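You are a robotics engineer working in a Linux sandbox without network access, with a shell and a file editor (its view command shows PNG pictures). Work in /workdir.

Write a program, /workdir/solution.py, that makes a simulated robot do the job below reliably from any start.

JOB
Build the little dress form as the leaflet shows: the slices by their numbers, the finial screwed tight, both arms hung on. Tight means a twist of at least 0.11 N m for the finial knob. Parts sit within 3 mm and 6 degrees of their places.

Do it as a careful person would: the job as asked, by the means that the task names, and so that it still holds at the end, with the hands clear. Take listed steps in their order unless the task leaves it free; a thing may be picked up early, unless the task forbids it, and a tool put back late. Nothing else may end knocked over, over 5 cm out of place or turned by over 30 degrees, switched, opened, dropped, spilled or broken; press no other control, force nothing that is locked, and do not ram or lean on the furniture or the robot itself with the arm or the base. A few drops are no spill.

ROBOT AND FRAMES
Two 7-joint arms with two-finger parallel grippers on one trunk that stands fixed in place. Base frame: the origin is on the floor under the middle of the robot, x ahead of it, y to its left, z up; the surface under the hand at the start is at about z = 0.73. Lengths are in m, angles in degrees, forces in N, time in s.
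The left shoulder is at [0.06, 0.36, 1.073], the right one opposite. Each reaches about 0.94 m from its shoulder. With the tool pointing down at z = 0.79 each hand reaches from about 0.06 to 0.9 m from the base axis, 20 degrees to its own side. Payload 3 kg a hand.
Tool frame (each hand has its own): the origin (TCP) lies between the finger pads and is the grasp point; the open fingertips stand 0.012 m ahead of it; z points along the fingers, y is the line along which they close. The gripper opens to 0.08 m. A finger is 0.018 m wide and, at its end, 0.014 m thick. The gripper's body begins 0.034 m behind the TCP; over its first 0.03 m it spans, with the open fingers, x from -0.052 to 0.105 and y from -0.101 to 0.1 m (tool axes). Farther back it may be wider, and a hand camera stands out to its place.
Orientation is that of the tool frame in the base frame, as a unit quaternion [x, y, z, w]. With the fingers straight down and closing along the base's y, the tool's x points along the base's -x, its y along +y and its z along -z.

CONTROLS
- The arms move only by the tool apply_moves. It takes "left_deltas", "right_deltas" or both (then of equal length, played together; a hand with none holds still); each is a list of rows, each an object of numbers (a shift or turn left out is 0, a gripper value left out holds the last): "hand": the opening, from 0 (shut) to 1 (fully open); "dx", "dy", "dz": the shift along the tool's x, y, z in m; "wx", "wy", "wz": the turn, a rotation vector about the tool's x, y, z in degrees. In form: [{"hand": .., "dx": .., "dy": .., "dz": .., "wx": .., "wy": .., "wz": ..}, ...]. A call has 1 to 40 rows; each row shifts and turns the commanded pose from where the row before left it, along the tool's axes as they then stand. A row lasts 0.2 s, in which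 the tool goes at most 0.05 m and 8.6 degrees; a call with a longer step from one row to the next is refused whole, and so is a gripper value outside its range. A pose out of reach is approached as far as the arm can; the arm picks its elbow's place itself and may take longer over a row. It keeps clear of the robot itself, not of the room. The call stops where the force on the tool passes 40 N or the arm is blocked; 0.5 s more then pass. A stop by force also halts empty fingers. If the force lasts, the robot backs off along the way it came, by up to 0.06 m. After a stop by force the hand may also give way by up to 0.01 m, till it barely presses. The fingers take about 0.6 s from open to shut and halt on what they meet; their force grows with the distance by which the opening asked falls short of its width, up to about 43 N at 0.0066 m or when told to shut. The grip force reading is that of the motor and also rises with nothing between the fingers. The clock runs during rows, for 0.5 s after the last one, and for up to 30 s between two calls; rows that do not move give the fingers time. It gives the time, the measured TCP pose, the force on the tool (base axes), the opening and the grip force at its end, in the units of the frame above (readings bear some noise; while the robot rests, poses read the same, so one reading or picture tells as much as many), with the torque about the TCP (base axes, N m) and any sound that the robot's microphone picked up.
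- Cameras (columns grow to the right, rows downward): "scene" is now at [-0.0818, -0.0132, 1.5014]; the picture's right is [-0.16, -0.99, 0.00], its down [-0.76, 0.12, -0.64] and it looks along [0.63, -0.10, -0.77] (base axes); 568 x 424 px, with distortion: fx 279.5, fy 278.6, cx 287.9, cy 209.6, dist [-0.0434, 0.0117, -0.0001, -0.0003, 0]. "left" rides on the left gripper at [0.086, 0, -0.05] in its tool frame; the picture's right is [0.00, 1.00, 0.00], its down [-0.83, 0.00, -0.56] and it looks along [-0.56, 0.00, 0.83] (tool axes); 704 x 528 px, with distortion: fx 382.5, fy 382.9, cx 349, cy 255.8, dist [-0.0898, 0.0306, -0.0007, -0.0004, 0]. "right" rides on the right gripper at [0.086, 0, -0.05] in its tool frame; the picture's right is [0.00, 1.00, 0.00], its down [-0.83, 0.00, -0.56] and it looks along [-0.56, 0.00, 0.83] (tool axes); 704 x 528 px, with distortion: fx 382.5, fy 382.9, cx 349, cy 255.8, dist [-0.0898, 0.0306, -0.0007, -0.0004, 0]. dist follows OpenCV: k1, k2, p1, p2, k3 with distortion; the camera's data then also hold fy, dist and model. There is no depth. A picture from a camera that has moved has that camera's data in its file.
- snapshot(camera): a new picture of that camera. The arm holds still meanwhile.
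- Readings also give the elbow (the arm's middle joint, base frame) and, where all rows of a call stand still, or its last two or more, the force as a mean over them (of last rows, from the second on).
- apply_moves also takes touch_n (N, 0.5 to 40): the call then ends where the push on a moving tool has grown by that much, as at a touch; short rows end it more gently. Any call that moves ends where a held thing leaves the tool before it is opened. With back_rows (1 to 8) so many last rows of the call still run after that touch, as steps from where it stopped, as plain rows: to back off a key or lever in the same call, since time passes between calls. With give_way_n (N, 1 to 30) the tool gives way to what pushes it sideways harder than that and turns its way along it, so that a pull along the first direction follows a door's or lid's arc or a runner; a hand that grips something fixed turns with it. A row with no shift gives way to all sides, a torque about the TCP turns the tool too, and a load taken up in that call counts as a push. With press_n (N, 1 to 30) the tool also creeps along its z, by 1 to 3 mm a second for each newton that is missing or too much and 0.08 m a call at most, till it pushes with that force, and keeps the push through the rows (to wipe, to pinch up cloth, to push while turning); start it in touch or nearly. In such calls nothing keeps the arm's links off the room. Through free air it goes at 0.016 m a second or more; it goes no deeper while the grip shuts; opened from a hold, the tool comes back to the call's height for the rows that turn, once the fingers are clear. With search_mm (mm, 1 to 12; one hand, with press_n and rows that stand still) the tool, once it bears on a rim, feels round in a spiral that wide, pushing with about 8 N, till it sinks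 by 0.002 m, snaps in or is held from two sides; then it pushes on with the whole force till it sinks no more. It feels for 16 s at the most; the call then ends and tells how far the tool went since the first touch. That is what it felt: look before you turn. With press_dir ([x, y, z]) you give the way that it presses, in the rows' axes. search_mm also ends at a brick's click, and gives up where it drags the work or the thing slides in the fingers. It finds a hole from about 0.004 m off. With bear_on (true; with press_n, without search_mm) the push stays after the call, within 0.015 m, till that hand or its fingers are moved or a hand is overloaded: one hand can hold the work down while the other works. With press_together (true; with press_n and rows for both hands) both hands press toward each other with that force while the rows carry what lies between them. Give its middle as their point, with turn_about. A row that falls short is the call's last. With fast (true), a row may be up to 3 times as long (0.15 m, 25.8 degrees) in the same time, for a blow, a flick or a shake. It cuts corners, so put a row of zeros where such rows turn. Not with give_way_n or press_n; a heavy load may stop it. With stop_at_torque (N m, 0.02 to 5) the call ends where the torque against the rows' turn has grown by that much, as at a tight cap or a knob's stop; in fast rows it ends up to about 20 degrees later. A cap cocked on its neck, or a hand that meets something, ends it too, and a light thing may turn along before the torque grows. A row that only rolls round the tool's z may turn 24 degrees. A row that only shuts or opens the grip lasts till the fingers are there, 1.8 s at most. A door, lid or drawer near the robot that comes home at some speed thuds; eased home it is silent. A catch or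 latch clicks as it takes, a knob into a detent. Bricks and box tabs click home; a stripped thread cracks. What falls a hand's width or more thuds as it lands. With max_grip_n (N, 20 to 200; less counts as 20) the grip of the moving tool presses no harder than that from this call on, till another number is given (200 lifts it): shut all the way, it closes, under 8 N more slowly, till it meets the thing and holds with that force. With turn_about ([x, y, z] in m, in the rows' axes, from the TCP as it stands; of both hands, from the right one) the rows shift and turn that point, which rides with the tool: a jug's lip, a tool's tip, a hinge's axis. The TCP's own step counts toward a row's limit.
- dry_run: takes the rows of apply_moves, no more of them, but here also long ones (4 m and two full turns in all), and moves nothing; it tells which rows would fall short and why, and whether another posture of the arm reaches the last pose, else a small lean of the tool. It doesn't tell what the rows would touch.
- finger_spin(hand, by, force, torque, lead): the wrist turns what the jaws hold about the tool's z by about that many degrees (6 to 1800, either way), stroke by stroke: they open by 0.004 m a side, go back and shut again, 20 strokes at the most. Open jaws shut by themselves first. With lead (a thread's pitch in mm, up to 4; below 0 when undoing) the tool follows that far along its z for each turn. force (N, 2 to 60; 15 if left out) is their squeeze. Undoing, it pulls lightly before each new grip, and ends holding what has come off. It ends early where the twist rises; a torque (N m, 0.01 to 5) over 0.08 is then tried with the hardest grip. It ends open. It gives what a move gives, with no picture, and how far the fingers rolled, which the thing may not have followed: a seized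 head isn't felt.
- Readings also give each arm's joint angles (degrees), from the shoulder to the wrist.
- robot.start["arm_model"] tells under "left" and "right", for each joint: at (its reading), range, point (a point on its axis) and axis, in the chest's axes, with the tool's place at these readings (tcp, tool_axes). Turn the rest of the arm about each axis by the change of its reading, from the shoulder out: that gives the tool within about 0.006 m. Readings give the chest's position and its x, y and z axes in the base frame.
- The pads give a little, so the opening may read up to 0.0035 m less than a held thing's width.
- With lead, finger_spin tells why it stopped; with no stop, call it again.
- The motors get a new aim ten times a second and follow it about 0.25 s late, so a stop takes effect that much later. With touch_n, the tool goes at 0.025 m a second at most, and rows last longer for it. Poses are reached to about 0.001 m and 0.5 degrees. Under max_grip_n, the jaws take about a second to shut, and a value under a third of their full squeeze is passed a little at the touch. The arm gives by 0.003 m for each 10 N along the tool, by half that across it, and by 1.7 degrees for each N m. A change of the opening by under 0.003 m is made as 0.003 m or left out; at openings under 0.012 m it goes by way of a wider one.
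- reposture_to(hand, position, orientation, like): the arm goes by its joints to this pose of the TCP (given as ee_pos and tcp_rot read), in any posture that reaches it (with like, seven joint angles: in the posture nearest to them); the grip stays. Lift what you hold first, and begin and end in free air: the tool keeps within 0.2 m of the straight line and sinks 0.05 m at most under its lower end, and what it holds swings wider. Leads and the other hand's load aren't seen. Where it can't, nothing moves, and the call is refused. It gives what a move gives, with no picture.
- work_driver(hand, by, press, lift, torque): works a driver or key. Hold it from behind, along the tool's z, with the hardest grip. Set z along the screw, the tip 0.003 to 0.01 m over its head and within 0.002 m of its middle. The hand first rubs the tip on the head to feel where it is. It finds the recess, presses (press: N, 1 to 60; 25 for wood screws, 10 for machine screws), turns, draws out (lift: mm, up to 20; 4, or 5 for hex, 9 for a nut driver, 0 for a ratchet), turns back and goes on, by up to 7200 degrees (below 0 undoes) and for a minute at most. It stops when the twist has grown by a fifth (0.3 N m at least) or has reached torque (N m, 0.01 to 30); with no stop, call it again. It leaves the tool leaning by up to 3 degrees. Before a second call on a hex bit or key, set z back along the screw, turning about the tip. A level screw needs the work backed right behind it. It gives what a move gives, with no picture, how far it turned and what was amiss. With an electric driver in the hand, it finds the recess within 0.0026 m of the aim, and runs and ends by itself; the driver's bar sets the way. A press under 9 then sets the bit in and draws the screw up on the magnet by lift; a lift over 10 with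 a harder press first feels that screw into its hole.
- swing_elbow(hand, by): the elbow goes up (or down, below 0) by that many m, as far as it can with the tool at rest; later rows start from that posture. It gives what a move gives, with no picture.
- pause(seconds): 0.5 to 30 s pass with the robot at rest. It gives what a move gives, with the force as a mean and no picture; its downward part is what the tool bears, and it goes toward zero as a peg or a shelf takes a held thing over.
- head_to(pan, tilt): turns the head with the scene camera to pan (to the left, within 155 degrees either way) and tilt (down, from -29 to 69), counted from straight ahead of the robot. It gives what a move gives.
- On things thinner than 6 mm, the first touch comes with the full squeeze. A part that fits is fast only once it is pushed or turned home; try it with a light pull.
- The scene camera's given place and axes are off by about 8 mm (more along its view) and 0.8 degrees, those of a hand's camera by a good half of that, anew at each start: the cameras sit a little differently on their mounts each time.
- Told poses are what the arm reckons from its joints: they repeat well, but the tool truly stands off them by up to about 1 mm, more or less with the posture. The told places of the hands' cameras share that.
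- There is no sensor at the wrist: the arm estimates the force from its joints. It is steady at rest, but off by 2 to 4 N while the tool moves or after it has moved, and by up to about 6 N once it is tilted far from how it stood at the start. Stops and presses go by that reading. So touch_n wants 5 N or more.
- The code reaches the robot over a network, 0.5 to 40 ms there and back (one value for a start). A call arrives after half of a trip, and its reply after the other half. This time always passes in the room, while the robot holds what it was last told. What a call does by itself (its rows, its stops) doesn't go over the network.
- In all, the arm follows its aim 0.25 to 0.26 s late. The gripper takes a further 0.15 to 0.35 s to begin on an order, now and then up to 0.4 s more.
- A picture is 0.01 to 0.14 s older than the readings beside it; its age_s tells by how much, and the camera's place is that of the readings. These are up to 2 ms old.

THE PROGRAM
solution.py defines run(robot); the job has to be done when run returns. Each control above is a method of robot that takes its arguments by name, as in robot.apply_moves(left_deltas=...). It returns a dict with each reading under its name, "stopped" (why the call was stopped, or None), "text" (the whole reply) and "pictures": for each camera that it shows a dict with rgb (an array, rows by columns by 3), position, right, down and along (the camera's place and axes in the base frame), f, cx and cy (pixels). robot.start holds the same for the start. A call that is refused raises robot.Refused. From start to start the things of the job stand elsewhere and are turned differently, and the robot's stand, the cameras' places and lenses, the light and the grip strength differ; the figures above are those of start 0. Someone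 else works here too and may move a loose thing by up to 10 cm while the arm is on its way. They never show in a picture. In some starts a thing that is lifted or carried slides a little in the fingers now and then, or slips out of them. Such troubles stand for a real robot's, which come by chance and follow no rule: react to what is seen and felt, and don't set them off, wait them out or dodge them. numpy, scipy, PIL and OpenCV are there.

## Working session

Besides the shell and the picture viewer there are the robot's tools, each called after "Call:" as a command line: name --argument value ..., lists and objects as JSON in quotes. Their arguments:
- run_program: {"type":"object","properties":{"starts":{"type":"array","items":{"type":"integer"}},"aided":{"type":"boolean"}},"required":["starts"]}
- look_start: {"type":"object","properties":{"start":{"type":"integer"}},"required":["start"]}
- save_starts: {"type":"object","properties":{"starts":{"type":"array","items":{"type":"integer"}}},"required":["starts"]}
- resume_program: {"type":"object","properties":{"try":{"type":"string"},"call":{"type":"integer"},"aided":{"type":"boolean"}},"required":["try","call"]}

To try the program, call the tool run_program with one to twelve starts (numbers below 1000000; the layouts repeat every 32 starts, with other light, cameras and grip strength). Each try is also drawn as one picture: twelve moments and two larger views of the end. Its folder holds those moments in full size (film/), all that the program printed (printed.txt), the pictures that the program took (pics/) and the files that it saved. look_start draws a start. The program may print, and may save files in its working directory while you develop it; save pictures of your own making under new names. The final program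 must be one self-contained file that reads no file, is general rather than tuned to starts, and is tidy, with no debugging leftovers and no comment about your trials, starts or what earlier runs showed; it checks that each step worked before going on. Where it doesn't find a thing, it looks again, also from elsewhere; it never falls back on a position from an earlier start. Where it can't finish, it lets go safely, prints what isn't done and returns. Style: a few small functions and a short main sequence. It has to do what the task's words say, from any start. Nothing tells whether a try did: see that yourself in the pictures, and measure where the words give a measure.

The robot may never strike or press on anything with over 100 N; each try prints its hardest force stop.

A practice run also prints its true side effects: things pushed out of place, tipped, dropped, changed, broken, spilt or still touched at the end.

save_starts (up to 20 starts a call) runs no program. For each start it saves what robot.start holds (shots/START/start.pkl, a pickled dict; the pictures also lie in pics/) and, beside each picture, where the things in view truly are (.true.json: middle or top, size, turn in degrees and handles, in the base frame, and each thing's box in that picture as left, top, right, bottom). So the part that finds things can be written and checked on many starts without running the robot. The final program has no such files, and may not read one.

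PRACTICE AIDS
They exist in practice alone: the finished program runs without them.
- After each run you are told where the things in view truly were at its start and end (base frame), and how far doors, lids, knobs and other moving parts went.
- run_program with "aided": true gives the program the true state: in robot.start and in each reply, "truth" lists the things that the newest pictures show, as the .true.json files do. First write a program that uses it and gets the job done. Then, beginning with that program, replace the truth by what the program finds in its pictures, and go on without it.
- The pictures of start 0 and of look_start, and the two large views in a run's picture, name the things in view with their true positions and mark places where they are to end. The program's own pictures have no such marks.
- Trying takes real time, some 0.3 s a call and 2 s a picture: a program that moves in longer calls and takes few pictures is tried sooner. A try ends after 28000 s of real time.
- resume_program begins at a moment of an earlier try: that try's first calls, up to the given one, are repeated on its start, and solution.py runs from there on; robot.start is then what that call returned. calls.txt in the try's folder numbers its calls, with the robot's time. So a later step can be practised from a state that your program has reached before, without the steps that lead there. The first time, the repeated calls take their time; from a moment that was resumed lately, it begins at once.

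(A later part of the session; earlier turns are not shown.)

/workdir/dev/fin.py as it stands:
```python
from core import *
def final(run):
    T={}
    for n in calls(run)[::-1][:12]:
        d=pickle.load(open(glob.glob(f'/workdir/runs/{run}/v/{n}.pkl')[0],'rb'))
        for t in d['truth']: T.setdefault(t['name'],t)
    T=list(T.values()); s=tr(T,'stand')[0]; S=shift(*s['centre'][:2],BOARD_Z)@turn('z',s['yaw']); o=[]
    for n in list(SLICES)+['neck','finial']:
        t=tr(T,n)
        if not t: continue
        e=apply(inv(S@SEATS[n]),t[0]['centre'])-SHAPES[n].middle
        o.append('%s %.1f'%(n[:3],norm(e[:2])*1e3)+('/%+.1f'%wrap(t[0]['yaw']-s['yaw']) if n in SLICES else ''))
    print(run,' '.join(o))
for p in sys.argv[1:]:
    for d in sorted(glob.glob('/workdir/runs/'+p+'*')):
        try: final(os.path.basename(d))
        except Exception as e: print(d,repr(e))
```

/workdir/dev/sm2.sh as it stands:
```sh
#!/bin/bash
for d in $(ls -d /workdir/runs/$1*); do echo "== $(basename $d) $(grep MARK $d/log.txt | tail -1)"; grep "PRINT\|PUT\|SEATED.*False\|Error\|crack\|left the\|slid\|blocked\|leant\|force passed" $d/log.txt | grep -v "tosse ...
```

Call:
run_program --starts '[160,161,162,163,164,165,166,167,168,169,170,171]' --aided true

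```text
start 160: the program ran to its end; ended at 1091 s after 634 calls; force stops 0; side effects: none; picture: runs/055_start160/film.png
truly, at the start (base frame, m): dress form stand middle [0.596, -0.096, 0.78], turned 40.0 degrees; hem slice middle [0.623, -0.276, 0.753], turned -39.0 degrees; hip slice middle [0.463, 0.282, 0.753], turned 21.0 degrees; belly slice middle [0.55, -0.446, 0.753], turned 95.0 degrees; waist slice middle [0.712, 0.051, 0.753], turned 111.0 degrees; midriff slice middle [0.505, -0.322, 0.753], turned -78.0 degrees; rib slice middle [0.697, 0.18, 0.753], turned 104.0 degrees; bust slice middle [0.554, 0.1, 0.753], turned 158.0 degrees; shoulder slice middle [0.434, -0.504, 0.754], turned 157.0 degrees; form neck middle [0.442, -0.236, 0.759], turned 100.0 degrees; neck disc middle [0.46, -0.11, 0.749], turned -90.0 degrees; form arm middle [0.675, -0.515, 0.797], turned -90.0 degrees; form arm middle [0.675, -0.415, 0.797], turned 90.0 degrees; finial knob middle [0.382, -0.011, 0.741], turned -176.0 degrees; green work board middle [0.575, -0.11, 0.782], turned -90.0 degrees
truly, at the end (base frame, m): dress form stand middle [0.596, -0.096, 0.78], turned 40.0 degrees; hem slice middle [0.595, -0.095, 0.828], turned 41.0 degrees; hip slice middle [0.595, -0.095, 0.848], turned 39.0 degrees; belly slice middle [0.595, -0.095, 0.868], turned 38.0 degrees; waist slice middle [0.596, -0.097, 0.888], turned 39.0 degrees; midriff slice middle [0.597, -0.099, 0.908], turned 39.0 degrees; rib slice middle [0.598, -0.1, 0.927], turned 40.0 degrees; bust slice middle [0.598, -0.1, 0.947], turned 40.0 degrees; shoulder slice middle [0.595, -0.097, 0.968], turned 39.0 degrees; form neck middle [0.595, -0.097, 0.993], turned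 130.0 degrees; neck disc middle [0.595, -0.097, 1.002], turned -79.0 degrees; form arm middle [0.557, -0.128, 0.936], turned -141.0 degrees; form arm middle [0.633, -0.065, 0.936], turned 39.0 degrees; finial knob middle [0.595, -0.097, 1.019], turned 0.0 degrees
The dress form is built.

start 161: the program ran to its end; ended at 1069 s after 614 calls; force stops 0; side effects: none; picture: runs/055_start161/film.png
truly, at the start (base frame, m): dress form stand middle [0.496, -0.126, 0.78], turned 25.0 degrees; hem slice middle [0.563, -0.288, 0.753], turned -84.0 degrees; hip slice middle [0.301, 0.198, 0.753], turned -145.0 degrees; belly slice middle [0.453, -0.436, 0.753], turned 136.0 degrees; waist slice middle [0.551, 0.124, 0.753], turned -10.0 degrees; midriff slice middle [0.349, -0.327, 0.753], turned 154.0 degrees; rib slice middle [0.566, 0.239, 0.753], turned -66.0 degrees; bust slice middle [0.483, 0.026, 0.753], turned 0.0 degrees; shoulder slice middle [0.285, -0.497, 0.754], turned 85.0 degrees; form neck middle [0.347, 0.295, 0.759], turned -70.0 degrees; neck disc middle [0.311, -0.119, 0.749], turned -89.0 degrees; form arm middle [0.534, -0.519, 0.797], turned -89.0 degrees; form arm middle [0.531, -0.42, 0.797], turned 91.0 degrees; finial knob middle [0.267, -0.148, 0.75], turned -32.0 degrees; dress form leaflet middle [0.75, -0.11, 0.863], turned -91.0 degrees; green work board middle [0.426, -0.116, 0.782], turned -89.0 degrees
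truly, at the end (base frame, m): dress form stand middle [0.496, -0.126, 0.78], turned 25.0 degrees; hem slice middle [0.496, -0.125, 0.828], turned 25.0 degrees; hip slice middle [0.496, -0.125, 0.848], turned 24.0 degrees; belly slice middle [0.496, -0.125, 0.868], turned 22.0 degrees; waist slice middle [0.496, -0.127, 0.888], turned 22.0 degrees; midriff slice middle [0.498, -0.129, 0.908], turned 22.0 degrees; rib slice middle [0.498, -0.13, 0.927], turned 23.0 degrees; bust slice middle [0.498, -0.13, 0.947], turned 25.0 degrees; shoulder slice middle [0.497, -0.127, 0.968], turned 25.0 degrees; form neck middle [0.497, -0.126, 0.993], turned -62.0 degrees; neck disc middle [0.497, -0.126, 1.002], turned -47.0 degrees; form arm middle [0.451, -0.147, 0.936], turned -155.0 degrees; form arm middle [0.541, -0.105, 0.936], turned 25.0 degrees; finial knob middle [0.497, -0.126, 1.019], turned 131.0 degrees
The dress form is built.

start 162: the program ran to its end; ended at 1175 s after 633 calls; force stops 0; side effects: none; picture: runs/055_start162/film.png
truly, at the start (base frame, m): dress form stand middle [0.714, 0.043, 0.78], turned -63.0 degrees; hem slice middle [0.737, -0.112, 0.753], turned 154.0 degrees; hip slice middle [0.462, 0.389, 0.753], turned 113.0 degrees; belly slice middle [0.641, -0.241, 0.753], turned -177.0 degrees; waist slice middle [0.748, 0.244, 0.753], turned -68.0 degrees; midriff slice middle [0.561, -0.122, 0.753], turned -71.0 degrees; rib slice middle [0.731, 0.436, 0.753], turned 115.0 degrees; bust slice middle [0.63, 0.254, 0.753], turned -161.0 degrees; shoulder slice middle [0.53, -0.253, 0.754], turned -104.0 degrees; form neck middle [0.632, 0.374, 0.759], turned 173.0 degrees; neck disc middle [0.51, 0.09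, 0.749], turned -90.0 degrees; form arm middle [0.725, -0.315, 0.797], turned -90.0 degrees; form arm middle [0.725, -0.215, 0.797], turned 90.0 degrees; finial knob middle [0.464, 0.046, 0.75], turned -108.0 degrees; green work board middle [0.625, 0.09, 0.782], turned -90.0 degrees; dress form leaflet middle [0.94, 0.167, 0.863], turned -85.0 degrees
truly, at the end (base frame, m): dress form stand middle [0.665, 0.03, 0.78], turned -63.0 degrees; hem slice middle [0.666, 0.031, 0.828], turned -63.0 degrees; hip slice middle [0.666, 0.031, 0.848], turned -64.0 degrees; belly slice middle [0.665, 0.031, 0.868], turned -66.0 degrees; waist slice middle [0.664, 0.031, 0.888], turned -67.0 degrees; midriff slice middle [0.662, 0.03, 0.908], turned -67.0 degrees; rib slice middle [0.661, 0.029, 0.927], turned -65.0 degrees; bust slice middle [0.661, 0.029, 0.947], turned -64.0 degrees; shoulder slice middle [0.665, 0.031, 0.968], turned -65.0 degrees; form neck middle [0.665, 0.031, 0.993], turned 114.0 degrees; neck disc middle [0.665, 0.03, 1.002], turned -105.0 degrees; form arm middle [0.644, 0.075, 0.936], turned 115.0 degrees; form arm middle [0.685, -0.014, 0.936], turned -65.0 degrees; finial knob middle [0.665, 0.031, 1.019], turned -170.0 degrees
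The dress form is built.

start 163: the program ran to its end; ended at 1153 s after 685 calls; force stops 0; side effects: none; picture: runs/055_start163/film.png
truly, at the start (base frame, m): dress form stand middle [0.621, 0.068, 0.78], turned 9.0 degrees; hem slice middle [0.619, -0.158, 0.753], turned 26.0 degrees; hip slice middle [0.486, 0.434, 0.753], turned -121.0 degrees; belly slice middle [0.561, -0.303, 0.753], turned 34.0 degrees; waist slice middle [0.675, 0.289, 0.753], turned 176.0 degrees; midriff slice middle [0.454, -0.197, 0.753], turned 79.0 degrees; rib slice middle [0.677, 0.42, 0.753], turned -103.0 degrees; bust slice middle [0.572, 0.251, 0.753], turned -151.0 degrees; shoulder slice middle [0.414, -0.33, 0.754], turned 68.0 degrees; form neck middle [0.422, 0.091, 0.759], turned 112.0 degrees; neck disc middle [0.46, 0.04, 0.749], turned -90.0 degrees; form arm middle [0.675, -0.365, 0.797], turned -90.0 degrees; form arm middle [0.675, -0.265, 0.797], turned 90.0 degrees; finial knob middle [0.579, -0.085, 0.75], turned 134.0 degrees; green work board middle [0.575, 0.04, 0.782], turned -90.0 degrees; dress form leaflet middle [0.877, -0.07, 0.863], turned -91.0 degrees
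truly, at the end (base frame, m): dress form stand middle [0.625, 0.072, 0.78], turned 35.0 degrees; hem slice middle [0.624, 0.073, 0.828], turned 33.0 degrees; hip slice middle [0.625, 0.074, 0.848], turned 32.0 degrees; belly slice middle [0.625, 0.073, 0.868], turned 30.0 degrees; waist slice middle [0.626, 0.071, 0.888], turned 31.0 degrees; midriff slice middle [0.627, 0.07, 0.908], turned 32.0 degrees; rib slice middle [0.627, 0.069, 0.927], turned 33.0 degrees; bust slice middle [0.628, 0.069, 0.947], turned 34.0 degrees; shoulder slice middle [0.625, 0.072, 0.968], turned 34.0 degrees; form neck middle [0.625, 0.073, 0.993], turned 127.0 degrees; neck disc middle [0.625, 0.073, 1.002], turned -97.0 degrees; form arm middle [0.584, 0.045, 0.936], turned -146.0 degrees; form arm middle [0.666, 0.101, 0.936], turned 34.0 degrees; finial knob middle [0.625, 0.073, 1.019], turned -165.0 degrees
The dress form is built.

start 164: the program ran to its end; ended at 1308 s after 748 calls; force stops 0; side effects: none; picture: runs/055_start164/film.png
truly, at the start (base frame, m): dress form stand middle [0.739, -0.095, 0.78], turned -89.0 degrees; hem slice middle [0.742, -0.254, 0.753], turned 110.0 degrees; hip slice middle [0.618, 0.299, 0.753], turned -99.0 degrees; belly slice middle [0.718, -0.441, 0.753], turned 45.0 degrees; waist slice middle [0.849, 0.062, 0.753], turned 123.0 degrees; midriff slice middle [0.601, -0.284, 0.753], turned 173.0 degrees; rib slice middle [0.722, 0.243, 0.753], turned -52.0 degrees; bust slice middle [0.688, 0.09, 0.753], turned 91.0 degrees; shoulder slice middle [0.582, -0.419, 0.754], turned 23.0 degrees; form neck middle [0.776, 0.144, 0.759], turned -52.0 degrees; neck disc middle [0.6, -0.061, 0.749], turned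 -89.0 degrees; form arm middle [0.825, -0.461, 0.797], turned -89.0 degrees; form arm middle [0.822, -0.361, 0.797], turned 91.0 degrees; finial knob middle [0.595, 0.16, 0.75], turned 88.0 degrees; green work board middle [0.715, -0.058, 0.782], turned -89.0 degrees
truly, at the end (base frame, m): dress form stand middle [0.716, -0.059, 0.78], turned -64.0 degrees; hem slice middle [0.718, -0.059, 0.828], turned -63.0 degrees; hip slice middle [0.718, -0.059, 0.848], turned -64.0 degrees; belly slice middle [0.718, -0.06, 0.868], turned -65.0 degrees; waist slice middle [0.716, -0.061, 0.888], turned -65.0 degrees; midriff slice middle [0.714, -0.062, 0.908], turned -65.0 degrees; rib slice middle [0.713, -0.062, 0.927], turned -63.0 degrees; bust slice middle [0.713, -0.062, 0.947], turned -63.0 degrees; shoulder slice middle [0.716, -0.061, 0.968], turned -63.0 degrees; form neck middle [0.717, -0.06, 0.993], turned -65.0 degrees; neck disc middle [0.718, -0.06, 1.002], turned -95.0 degrees; form arm middle [0.695, -0.016, 0.936], turned 117.0 degrees; form arm middle [0.739, -0.105, 0.936], turned -63.0 degrees; finial knob middle [0.717, -0.06, 1.019], turned 100.0 degrees
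The dress form is built.

start 165: the program ran to its end; ended at 1160 s after 635 calls; force stops 0; side effects: none; picture: runs/055_start165/film.png
truly, at the start (base frame, m): dress form stand middle [0.685, 0.09, 0.78], turned -116.0 degrees; hem slice middle [0.709, -0.159, 0.753], turned -83.0 degrees; hip slice middle [0.525, 0.443, 0.753], turned 72.0 degrees; belly slice middle [0.606, -0.332, 0.753], turned -68.0 degrees; waist slice middle [0.711, 0.24, 0.753], turned 92.0 degrees; midriff slice middle [0.54, -0.215, 0.753], turned -42.0 degrees; rib slice middle [0.772, 0.487, 0.752], turned 106.0 degrees; bust slice middle [0.611, 0.306, 0.753], turned -68.0 degrees; shoulder slice middle [0.483, -0.334, 0.754], turned -132.0 degrees; form neck middle [0.487, 0.119, 0.759], turned -69.0 degrees; neck disc middle [0.506, 0.045, 0.749], turned -91.0 degrees; form arm middle [0.713, -0.364, 0.797], turned -91.0 degrees; form arm middle [0.715, -0.265, 0.797], turned 89.0 degrees; finial knob middle [0.638, -0.106, 0.75], turned 11.0 degrees; green work board middle [0.621, 0.042, 0.782], turned -91.0 degrees
truly, at the end (base frame, m): dress form stand middle [0.641, 0.063, 0.78], turned -67.0 degrees; hem slice middle [0.643, 0.063, 0.828], turned -67.0 degrees; hip slice middle [0.643, 0.063, 0.848], turned -69.0 degrees; belly slice middle [0.642, 0.063, 0.868], turned -70.0 degrees; waist slice middle [0.64, 0.063, 0.888], turned -71.0 degrees; midriff slice middle [0.638, 0.062, 0.908], turned -71.0 degrees; rib slice middle [0.637, 0.061, 0.927], turned -70.0 degrees; bust slice middle [0.637, 0.061, 0.947], turned -69.0 degrees; shoulder slice middle [0.64, 0.063, 0.968], turned -68.0 degrees; form neck middle [0.641, 0.063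, 0.993], turned -67.0 degrees; neck disc middle [0.641, 0.063, 1.002], turned -82.0 degrees; form arm middle [0.622, 0.109, 0.936], turned 112.0 degrees; form arm middle [0.659, 0.017, 0.936], turned -68.0 degrees; finial knob middle [0.641, 0.063, 1.019], turned 135.0 degrees
The dress form is built.

start 166: the program ran to its end; ended at 1031 s after 607 calls; force stops 0; side effects: none; picture: runs/055_start166/film.png
truly, at the start (base frame, m): dress form stand middle [0.593, 0.116, 0.78], turned -95.0 degrees; hem slice middle [0.626, -0.034, 0.753], turned -65.0 degrees; hip slice middle [0.488, 0.511, 0.753], turned 96.0 degrees; belly slice middle [0.543, -0.224, 0.753], turned 99.0 degrees; waist slice middle [0.709, 0.295, 0.753], turned 13.0 degrees; midriff slice middle [0.437, -0.169, 0.753], turned -177.0 degrees; rib slice middle [0.744, 0.464, 0.753], turned -85.0 degrees; bust slice middle [0.601, 0.34, 0.753], turned 102.0 degrees; shoulder slice middle [0.447, -0.286, 0.754], turned -118.0 degrees; form neck middle [0.581, 0.433, 0.759], turned 53.0 degrees; neck disc middle [0.456, 0.103, 0.749], turned -91.0 degrees; form arm middle [0.661, -0.307, 0.797], turned -91.0 degrees; form arm middle [0.663, -0.207, 0.797], turned 89.0 degrees; finial knob middle [0.707, 0.163, 0.75], turned 102.0 degrees; green work board middle [0.571, 0.1, 0.782], turned -91.0 degrees
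truly, at the end (base frame, m): dress form stand middle [0.478, -0.027, 0.78], turned -95.0 degrees; hem slice middle [0.48, -0.027, 0.828], turned -94.0 degrees; hip slice middle [0.48, -0.028, 0.848], turned -93.0 degrees; belly slice middle [0.479, -0.028, 0.868], turned -93.0 degrees; waist slice middle [0.478, -0.028, 0.888], turned -93.0 degrees; midriff slice middle [0.476, -0.028, 0.907], turned -93.0 degrees; rib slice middle [0.475, -0.028, 0.927], turned -93.0 degrees; bust slice middle [0.474, -0.029, 0.947], turned -93.0 degrees; shoulder slice middle [0.477, -0.029, 0.968], turned -93.0 degrees; form neck middle [0.478, -0.028, 0.993], turned -3.0 degrees; neck disc middle [0.478, -0.028, 1.002], turned -107.0 degrees; form arm middle [0.661, -0.306, 0.797], turned -91.0 degrees; form arm middle [0.663, -0.208, 0.797], turned 89.0 degrees; finial knob middle [0.679, -0.188, 0.75], turned -74.0 degrees
Not done: mounting the finial, tightening the finial, mounting the first arm, mounting the second arm, straightening the form

start 167: the program ran to its end; ended at 1241 s after 683 calls; force stops 1, the hardest at 40 N; side effects: none; picture: runs/055_start167/film.png
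truly, at the start (base frame, m): dress form stand middle [0.568, -0.068, 0.78], turned -96.0 degrees; hem slice middle [0.705, -0.105, 0.753], turned -12.0 degrees; hip slice middle [0.458, 0.322, 0.753], turned 6.0 degrees; belly slice middle [0.57, -0.373, 0.753], turned -1.0 degrees; waist slice middle [0.704, 0.221, 0.753], turned -54.0 degrees; midriff slice middle [0.519, -0.234, 0.753], turned -168.0 degrees; rib slice middle [0.729, 0.445, 0.753], turned 40.0 degrees; bust slice middle [0.563, 0.277, 0.753], turned -101.0 degrees; shoulder slice middle [0.429, -0.348, 0.754], turned 146.0 degrees; form neck middle [0.438, -0.126, 0.759], turned -146.0 degrees; neck disc middle [0.458, 0.02, 0.749], turned -89.0 degrees; form arm middle [0.679, -0.381, 0.797], turned -89.0 degrees; form arm middle [0.677, -0.282, 0.797], turned 91.0 degrees; finial knob middle [0.489, 0.104, 0.75], turned -179.0 degrees; green work board middle [0.573, 0.022, 0.782], turned -89.0 degrees; dress form leaflet middle [0.905, 0.001, 0.863], turned -94.0 degrees
truly, at the end (base frame, m): dress form stand middle [0.558, -0.05, 0.78], turned -97.0 degrees; hem slice middle [0.559, -0.05, 0.828], turned -97.0 degrees; hip slice middle [0.559, -0.05, 0.848], turned -99.0 degrees; belly slice middle [0.559, -0.05, 0.868], turned -100.0 degrees; waist slice middle [0.557, -0.049, 0.888], turned -99.0 degrees; midriff slice middle [0.555, -0.049, 0.908], turned -98.0 degrees; rib slice middle [0.554, -0.049, 0.927], turned -98.0 degrees; bust slice middle [0.554, -0.05, 0.947], turned -96.0 degrees; shoulder slice middle [0.557, -0.05, 0.968], turned -96.0 degrees; form neck middle [0.558, -0.05, 0.993], turned 172.0 degrees; neck disc middle [0.558, -0.051, 1.002], turned -83.0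 degrees; form arm middle [0.667, -0.362, 0.797], turned -89.0 degrees; form arm middle [0.666, -0.264, 0.797], turned 91.0 degrees; finial knob middle [0.558, -0.05, 1.019], turned 134.0 degrees
Not done: mounting the first arm, mounting the second arm, straightening the form

start 168: the program ran to its end; ended at 1206 s after 700 calls; force stops 0; side effects: none; picture: runs/055_start168/film.png
truly, at the start (base frame, m): dress form stand middle [0.726, -0.072, 0.78], turned -180.0 degrees; hem slice middle [0.699, -0.21, 0.753], turned -112.0 degrees; hip slice middle [0.486, 0.257, 0.753], turned -14.0 degrees; belly slice middle [0.632, -0.355, 0.753], turned -10.0 degrees; waist slice middle [0.741, 0.173, 0.753], turned -85.0 degrees; midriff slice middle [0.492, -0.236, 0.753], turned -70.0 degrees; rib slice middle [0.642, 0.348, 0.753], turned 103.0 degrees; bust slice middle [0.592, 0.146, 0.753], turned -86.0 degrees; shoulder slice middle [0.479, -0.337, 0.754], turned -158.0 degrees; form neck middle [0.547, 0.472, 0.743], turned 178.0 degrees; neck disc middle [0.51, -0.01, 0.749], turned -90.0 degrees; form arm middle [0.725, -0.415, 0.797], turned -90.0 degrees; form arm middle [0.725, -0.315, 0.797], turned 90.0 degrees; finial knob middle [0.486, 0.041, 0.75], turned -129.0 degrees; green work board middle [0.625, -0.01, 0.782], turned -90.0 degrees
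truly, at the end (base frame, m): dress form stand middle [0.615, -0.08, 0.78], turned 180.0 degrees; hem slice middle [0.614, -0.082, 0.828], turned -179.0 degrees; hip slice middle [0.615, -0.082, 0.848], turned 179.0 degrees; belly slice middle [0.614, -0.081, 0.868], turned 179.0 degrees; waist slice middle [0.614, -0.08, 0.888], turned 179.0 degrees; midriff slice middle [0.614, -0.077, 0.908], turned 180.0 degrees; rib slice middle [0.614, -0.076, 0.927], turned 179.0 degrees; bust slice middle [0.614, -0.076, 0.947], turned 179.0 degrees; shoulder slice middle [0.614, -0.08, 0.968], turned 179.0 degrees; form neck middle [0.614, -0.081, 0.993], turned 92.0 degrees; neck disc middle [0.614, -0.081, 1.002], turned -76.0 degrees; form arm middle [0.664, -0.081, 0.936], turned -1.0 degrees; form arm middle [0.565, -0.081, 0.936], turned 179.0 degrees; finial knob middle [0.614, -0.081, 1.019], turned -155.0 degrees
The dress form is built.

start 169: the program ran to its end; ended at 1162 s after 637 calls; force stops 0; side effects: none; picture: runs/055_start169/film.png
truly, at the start (base frame, m): dress form stand middle [0.8, 0.03, 0.78], turned -111.0 degrees; hem slice middle [0.772, -0.165, 0.753], turned -6.0 degrees; hip slice middle [0.594, 0.391, 0.753], turned 162.0 degrees; belly slice middle [0.674, -0.341, 0.753], turned 64.0 degrees; waist slice middle [0.838, 0.288, 0.753], turned 52.0 degrees; midriff slice middle [0.596, -0.169, 0.753], turned -97.0 degrees; rib slice middle [0.767, 0.446, 0.753], turned -24.0 degrees; bust slice middle [0.739, 0.307, 0.753], turned 1.0 degrees; shoulder slice middle [0.571, -0.32, 0.754], turned 52.0 degrees; form neck middle [0.738, 0.244, 0.759], turned 146.0 degrees; neck disc middle [0.61, 0.04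, 0.749], turned -90.0 degrees; form arm middle [0.825, -0.365, 0.797], turned -90.0 degrees; form arm middle [0.825, -0.265, 0.797], turned 90.0 degrees; finial knob middle [0.735, 0.16, 0.75], turned -162.0 degrees; green work board middle [0.725, 0.04, 0.782], turned -90.0 degrees
truly, at the end (base frame, m): dress form stand middle [0.725, 0.0, 0.78], turned -60.0 degrees; hem slice middle [0.727, 0.001, 0.828], turned -59.0 degrees; hip slice middle [0.727, 0.001, 0.848], turned -61.0 degrees; belly slice middle [0.726, 0.001, 0.868], turned -62.0 degrees; waist slice middle [0.724, 0.0, 0.888], turned -61.0 degrees; midriff slice middle [0.722, -0.001, 0.908], turned -61.0 degrees; rib slice middle [0.721, -0.002, 0.927], turned -60.0 degrees; bust slice middle [0.721, -0.002, 0.947], turned -60.0 degrees; shoulder slice middle [0.724, 0.0, 0.968], turned -60.0 degrees; form neck middle [0.725, 0.0, 0.993], turned 118.0 degrees; neck disc middle [0.725, 0.001, 1.002], turned -87.0 degrees; form arm middle [0.699, 0.043, 0.936], turned 120.0 degrees; form arm middle [0.75, -0.042, 0.936], turned -60.0 degrees; finial knob middle [0.725, 0.0, 1.019], turned 117.0 degrees
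The dress form is built.

start 170: the program ran to its end; ended at 1245 s after 673 calls; force stops 0; side effects: none; picture: runs/055_start170/film.png
truly, at the start (base frame, m): dress form stand middle [0.727, 0.057, 0.78], turned 101.0 degrees; hem slice middle [0.684, -0.105, 0.753], turned -169.0 degrees; hip slice middle [0.543, 0.371, 0.753], turned -78.0 degrees; belly slice middle [0.621, -0.272, 0.753], turned -77.0 degrees; waist slice middle [0.703, 0.209, 0.753], turned -31.0 degrees; midriff slice middle [0.488, -0.16, 0.753], turned 40.0 degrees; rib slice middle [0.746, 0.418, 0.753], turned 159.0 degrees; bust slice middle [0.591, 0.214, 0.753], turned 123.0 degrees; shoulder slice middle [0.494, -0.253, 0.754], turned -14.0 degrees; form neck middle [0.613, 0.456, 0.759], turned -51.0 degrees; neck disc middle [0.513, 0.086, 0.749], turned -89.0 degrees; form arm middle [0.736, -0.315, 0.797], turned -89.0 degrees; form arm middle [0.733, -0.215, 0.797], turned 91.0 degrees; finial knob middle [0.501, 0.159, 0.75], turned 52.0 degrees; green work board middle [0.628, 0.088, 0.782], turned -89.0 degrees
truly, at the end (base frame, m): dress form stand middle [0.658, 0.038, 0.78], turned 125.0 degrees; hem slice middle [0.656, 0.037, 0.828], turned 126.0 degrees; hip slice middle [0.656, 0.037, 0.848], turned 124.0 degrees; belly slice middle [0.657, 0.037, 0.868], turned 123.0 degrees; waist slice middle [0.658, 0.039, 0.888], turned 124.0 degrees; midriff slice middle [0.66, 0.04, 0.908], turned 125.0 degrees; rib slice middle [0.661, 0.041, 0.927], turned 126.0 degrees; bust slice middle [0.661, 0.041, 0.947], turned 126.0 degrees; shoulder slice middle [0.658, 0.039, 0.968], turned 126.0 degrees; form neck middle [0.657, 0.038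, 0.993], turned -55.0 degrees; neck disc middle [0.657, 0.038, 1.002], turned -85.0 degrees; form arm middle [0.686, -0.002, 0.936], turned -55.0 degrees; form arm middle [0.629, 0.078, 0.936], turned 126.0 degrees; finial knob middle [0.657, 0.038, 1.019], turned 129.0 degrees
The dress form is built.

start 171: the program ran to its end; ended at 1070 s after 636 calls; force stops 0; side effects: none; picture: runs/055_start171/film.png
truly, at the start (base frame, m): dress form stand middle [0.517, -0.027, 0.78], turned 18.0 degrees; hem slice middle [0.531, -0.206, 0.753], turned 72.0 degrees; hip slice middle [0.348, 0.438, 0.753], turned -102.0 degrees; belly slice middle [0.447, -0.376, 0.753], turned -112.0 degrees; waist slice middle [0.528, 0.138, 0.753], turned 152.0 degrees; midriff slice middle [0.3, -0.22, 0.753], turned 170.0 degrees; rib slice middle [0.58, 0.358, 0.753], turned -167.0 degrees; bust slice middle [0.441, 0.311, 0.753], turned -88.0 degrees; shoulder slice middle [0.319, -0.336, 0.754], turned 89.0 degrees; form neck middle [0.262, -0.099, 0.759], turned -83.0 degrees; neck disc middle [0.307, 0.003, 0.749], turned -92.0 degrees; form arm middle [0.508, -0.409, 0.797], turned -92.0 degrees; form arm middle [0.511, -0.309, 0.797], turned 88.0 degrees; finial knob middle [0.403, 0.14, 0.75], turned 79.0 degrees; dress form leaflet middle [0.764, -0.021, 0.863], turned -83.0 degrees; green work board middle [0.422, -0.001, 0.782], turned -92.0 degrees
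truly, at the end (base frame, m): dress form stand middle [0.517, -0.027, 0.78], turned 18.0 degrees; hem slice middle [0.516, -0.026, 0.828], turned 19.0 degrees; hip slice middle [0.516, -0.026, 0.848], turned 18.0 degrees; belly slice middle [0.516, -0.026, 0.868], turned 17.0 degrees; waist slice middle [0.517, -0.028, 0.888], turned 18.0 degrees; midriff slice middle [0.517, -0.03, 0.908], turned 17.0 degrees; rib slice middle [0.518, -0.031, 0.927], turned 18.0 degrees; bust slice middle [0.518, -0.031, 0.947], turned 19.0 degrees; shoulder slice middle [0.517, -0.028, 0.968], turned 19.0 degrees; form neck middle [0.516, -0.028, 0.993], turned -72.0 degrees; neck disc middle [0.517, -0.028, 1.002], turned -118.0 degrees; form arm middle [0.469, -0.043, 0.936], turned -163.0 degrees; form arm middle [0.563, -0.011, 0.936], turned 19.0 degrees; finial knob middle [0.516, -0.028, 1.019], turned 117.0 degrees
The dress form is built.
```

```bash
cd /workdir/dev; ./sm2.sh 055 110; python3 fin.py 055 | tail -30; grep MARK /workdir/runs/054_start130/log.txt
```

```text
== 055_start160 [634] MARK done real 2469
[68] PUT [0 0 0] left w29;[634] The dress form is built.;
== 055_start161 [613] MARK done real 2591
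[613] The dress form is built.;
== 055_start162 [633] MARK done real 2919
[64] PUT [0 0 0] left w55;[633] The dress form is built.;
== 055_start163 [685] MARK done real 2846
[103] PUT [0 0 0] left w55;[685] The dress form is built.;
== 055_start164 [748] MARK done real 2960
[66] PUT [ 0 -0 0] right w55;[93] PUT [0 0 0] left w11;[186] PUSH belly;[215] PUT [ 0 -0 0] right w11;[382] the bust is not in the fingers;[383] PUT [0 0 0] left w58;[386] reposture_to stopped (left hand): the held thing left the tool; the commanded pose is now the measured o;[386] the left arm did not get to its posture;[387] PUT [0 0 0] left w58;[389] reposture_to stopped (left hand): the held thing left the tool; the commanded pose is now the measured o;[389] the left arm did not get to its posture;[748] The dress form is built.;
== 055_start165 [634] MARK done real 2772
[65] PUT [0 0 0] left w55;[634] The dress form is built.;
== 055_start166 [607] MARK done real 1877
[66] PUT [ 0 -0 0] left w55;[492] SEATED finial False;[492] the finial did not go into its place;[502] PUSH finial;[519] PUSH finial;[519] no grip is found for the finial;[535] PUSH finial;[535] no grip is found for the finial;[551] PUSH finial;[551] no grip is found for the finial;[567] PUSH finial;[586] PUSH finial;[586] no grip is found for the finial;[602] PUSH finial;[602] no grip is found for the finial;[607] Not done: mounting the finial, tightening the finial, mounting the first arm, mounting the second arm, s;
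== 055_start167 [683] MARK done real 2827
[514] PUSH first arm;[514] no grip is found for the first arm;[557] PUSH first arm;[557] no grip is found for the first arm;[590] PUSH first arm;[590] no grip is found for the first arm;[623] PUSH first arm;[626] the right arm did not get to its posture;[651] the shoulder is not seen on the form;[678] the shoulder is not seen on the form;[683] Not done: mounting the first arm, mounting the second arm, straightening the form;
== 055_start168 [700] MARK done real 2936
[63] PUT [ 0 -0 0] right w55;[393] the neck is not in the fingers;[394] PUT [0 0 0] left w30;[700] The dress form is built.;
== 055_start169 [635] MARK done real 2715
[67] PUT [0 0. 0] right w55;[635] The dress form is built.;
== 055_start170 [673] MARK done real 2991
[63] PUT [0 0 0] left w55;[90] PUT [ 0 -0 0] right w11;[92] reposture_to stopped (right hand): the held thing left the tool; the commanded pose is now the measured o;[92] the right arm did not get to its posture;[673] The dress form is built.;
== 055_start171 [636] MARK done real 2495
[65] PUT [ 0 -0 0] right w11;[636] The dress form is built.;
055_start160 hem 0.2/+1.0 hip 0.2/-1.0 bel 0.4/-2.0 wai 0.7/-1.0 mid 1.2/-1.0 rib 1.1/+0.0 bus 1.1/+0.0 sho 1.5/-1.0 nec 2.2 fin 2.2
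055_start161 hem 0.7/+0.0 hip 0.7/-1.0 bel 0.4/-3.0 wai 0.4/-3.0 mid 0.8/-3.0 rib 0.5/-2.0 bus 0.5/+0.0 sho 1.0/+0.0 nec 1.0 fin 1.0
055_start162 hem 0.5/+0.0 hip 0.5/-2.0 bel 1.0/-3.0 wai 1.4/-4.0 mid 1.4/-4.0 rib 0.9/-2.0 bus 0.9/-1.0 sho 0.6/-2.0 nec 0.0 fin 0.0
055_start163 hem 0.3/-2.0 hip 1.2/-3.0 bel 0.6/-5.0 wai 0.6/-4.0 mid 0.5/-3.0 rib 0.4/-2.0 bus 0.8/-1.0 sho 0.5/-1.0 nec 1.0 fin 1.4
055_start164 hem 0.9/+1.0 hip 0.9/+0.0 bel 1.8/-1.0 wai 1.8/-1.0 mid 1.8/-1.0 rib 1.4/+1.0 bus 1.4/+1.0 sho 1.8/+1.0 nec 1.4 fin 1.4
055_start165 hem 0.9/+0.0 hip 0.9/-2.0 bel 0.4/-3.0 wai 0.4/-4.0 mid 0.3/-4.0 rib 0.5/-3.0 bus 0.5/-2.0 sho 0.6/-1.0 nec 0.0 fin 0.0
055_start166 hem 0.5/+1.0 hip 1.0/+2.0 bel 0.9/+2.0 wai 1.4/+2.0 mid 1.6/+2.0 rib 1.7/+2.0 bus 2.3/+2.0 sho 2.1/+2.0 nec 1.0 fin 257.5
055_start167 hem 0.5/+0.0 hip 0.5/-2.0 bel 0.1/-3.0 wai 0.9/-2.0 mid 0.6/-1.0 rib 0.5/-1.0 bus 0.5/+1.0 sho 0.5/+1.0 nec 0.0 fin 0.0
055_start168 hem 1.1/+1.0 hip 0.5/-1.0 bel 1.0/-1.0 wai 1.3/-1.0 mid 1.0/+0.0 rib 1.0/-1.0 bus 1.0/-1.0 sho 0.5/-1.0 nec 1.0 fin 1.0
055_start169 hem 0.7/+1.0 hip 0.7/-1.0 bel 0.5/-2.0 wai 0.5/-1.0 mid 0.6/-1.0 rib 0.5/+0.0 bus 0.5/+0.0 sho 0.6/+0.0 nec 0.0 fin 0.0
055_start170 hem 0.8/+1.0 hip 0.8/-1.0 bel 0.5/-2.0 wai 0.9/-1.0 mid 0.5/+0.0 rib 0.8/+1.0 bus 0.8/+1.0 sho 0.8/+1.0 nec 1.0 fin 1.0
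055_start171 hem 0.7/+1.0 hip 0.7/+0.0 bel 0.7/-1.0 wai 0.3/+0.0 mid 0.9/+0.0 rib 1.3/+0.0 bus 0.3/+1.0 sho 0.5/+1.0 nec 1.4 fin 1.4
[897] MARK done real 3091
[1012] MARK done real 3411
[1017] MARK done real 3422
[1021] MARK done real 3427
```

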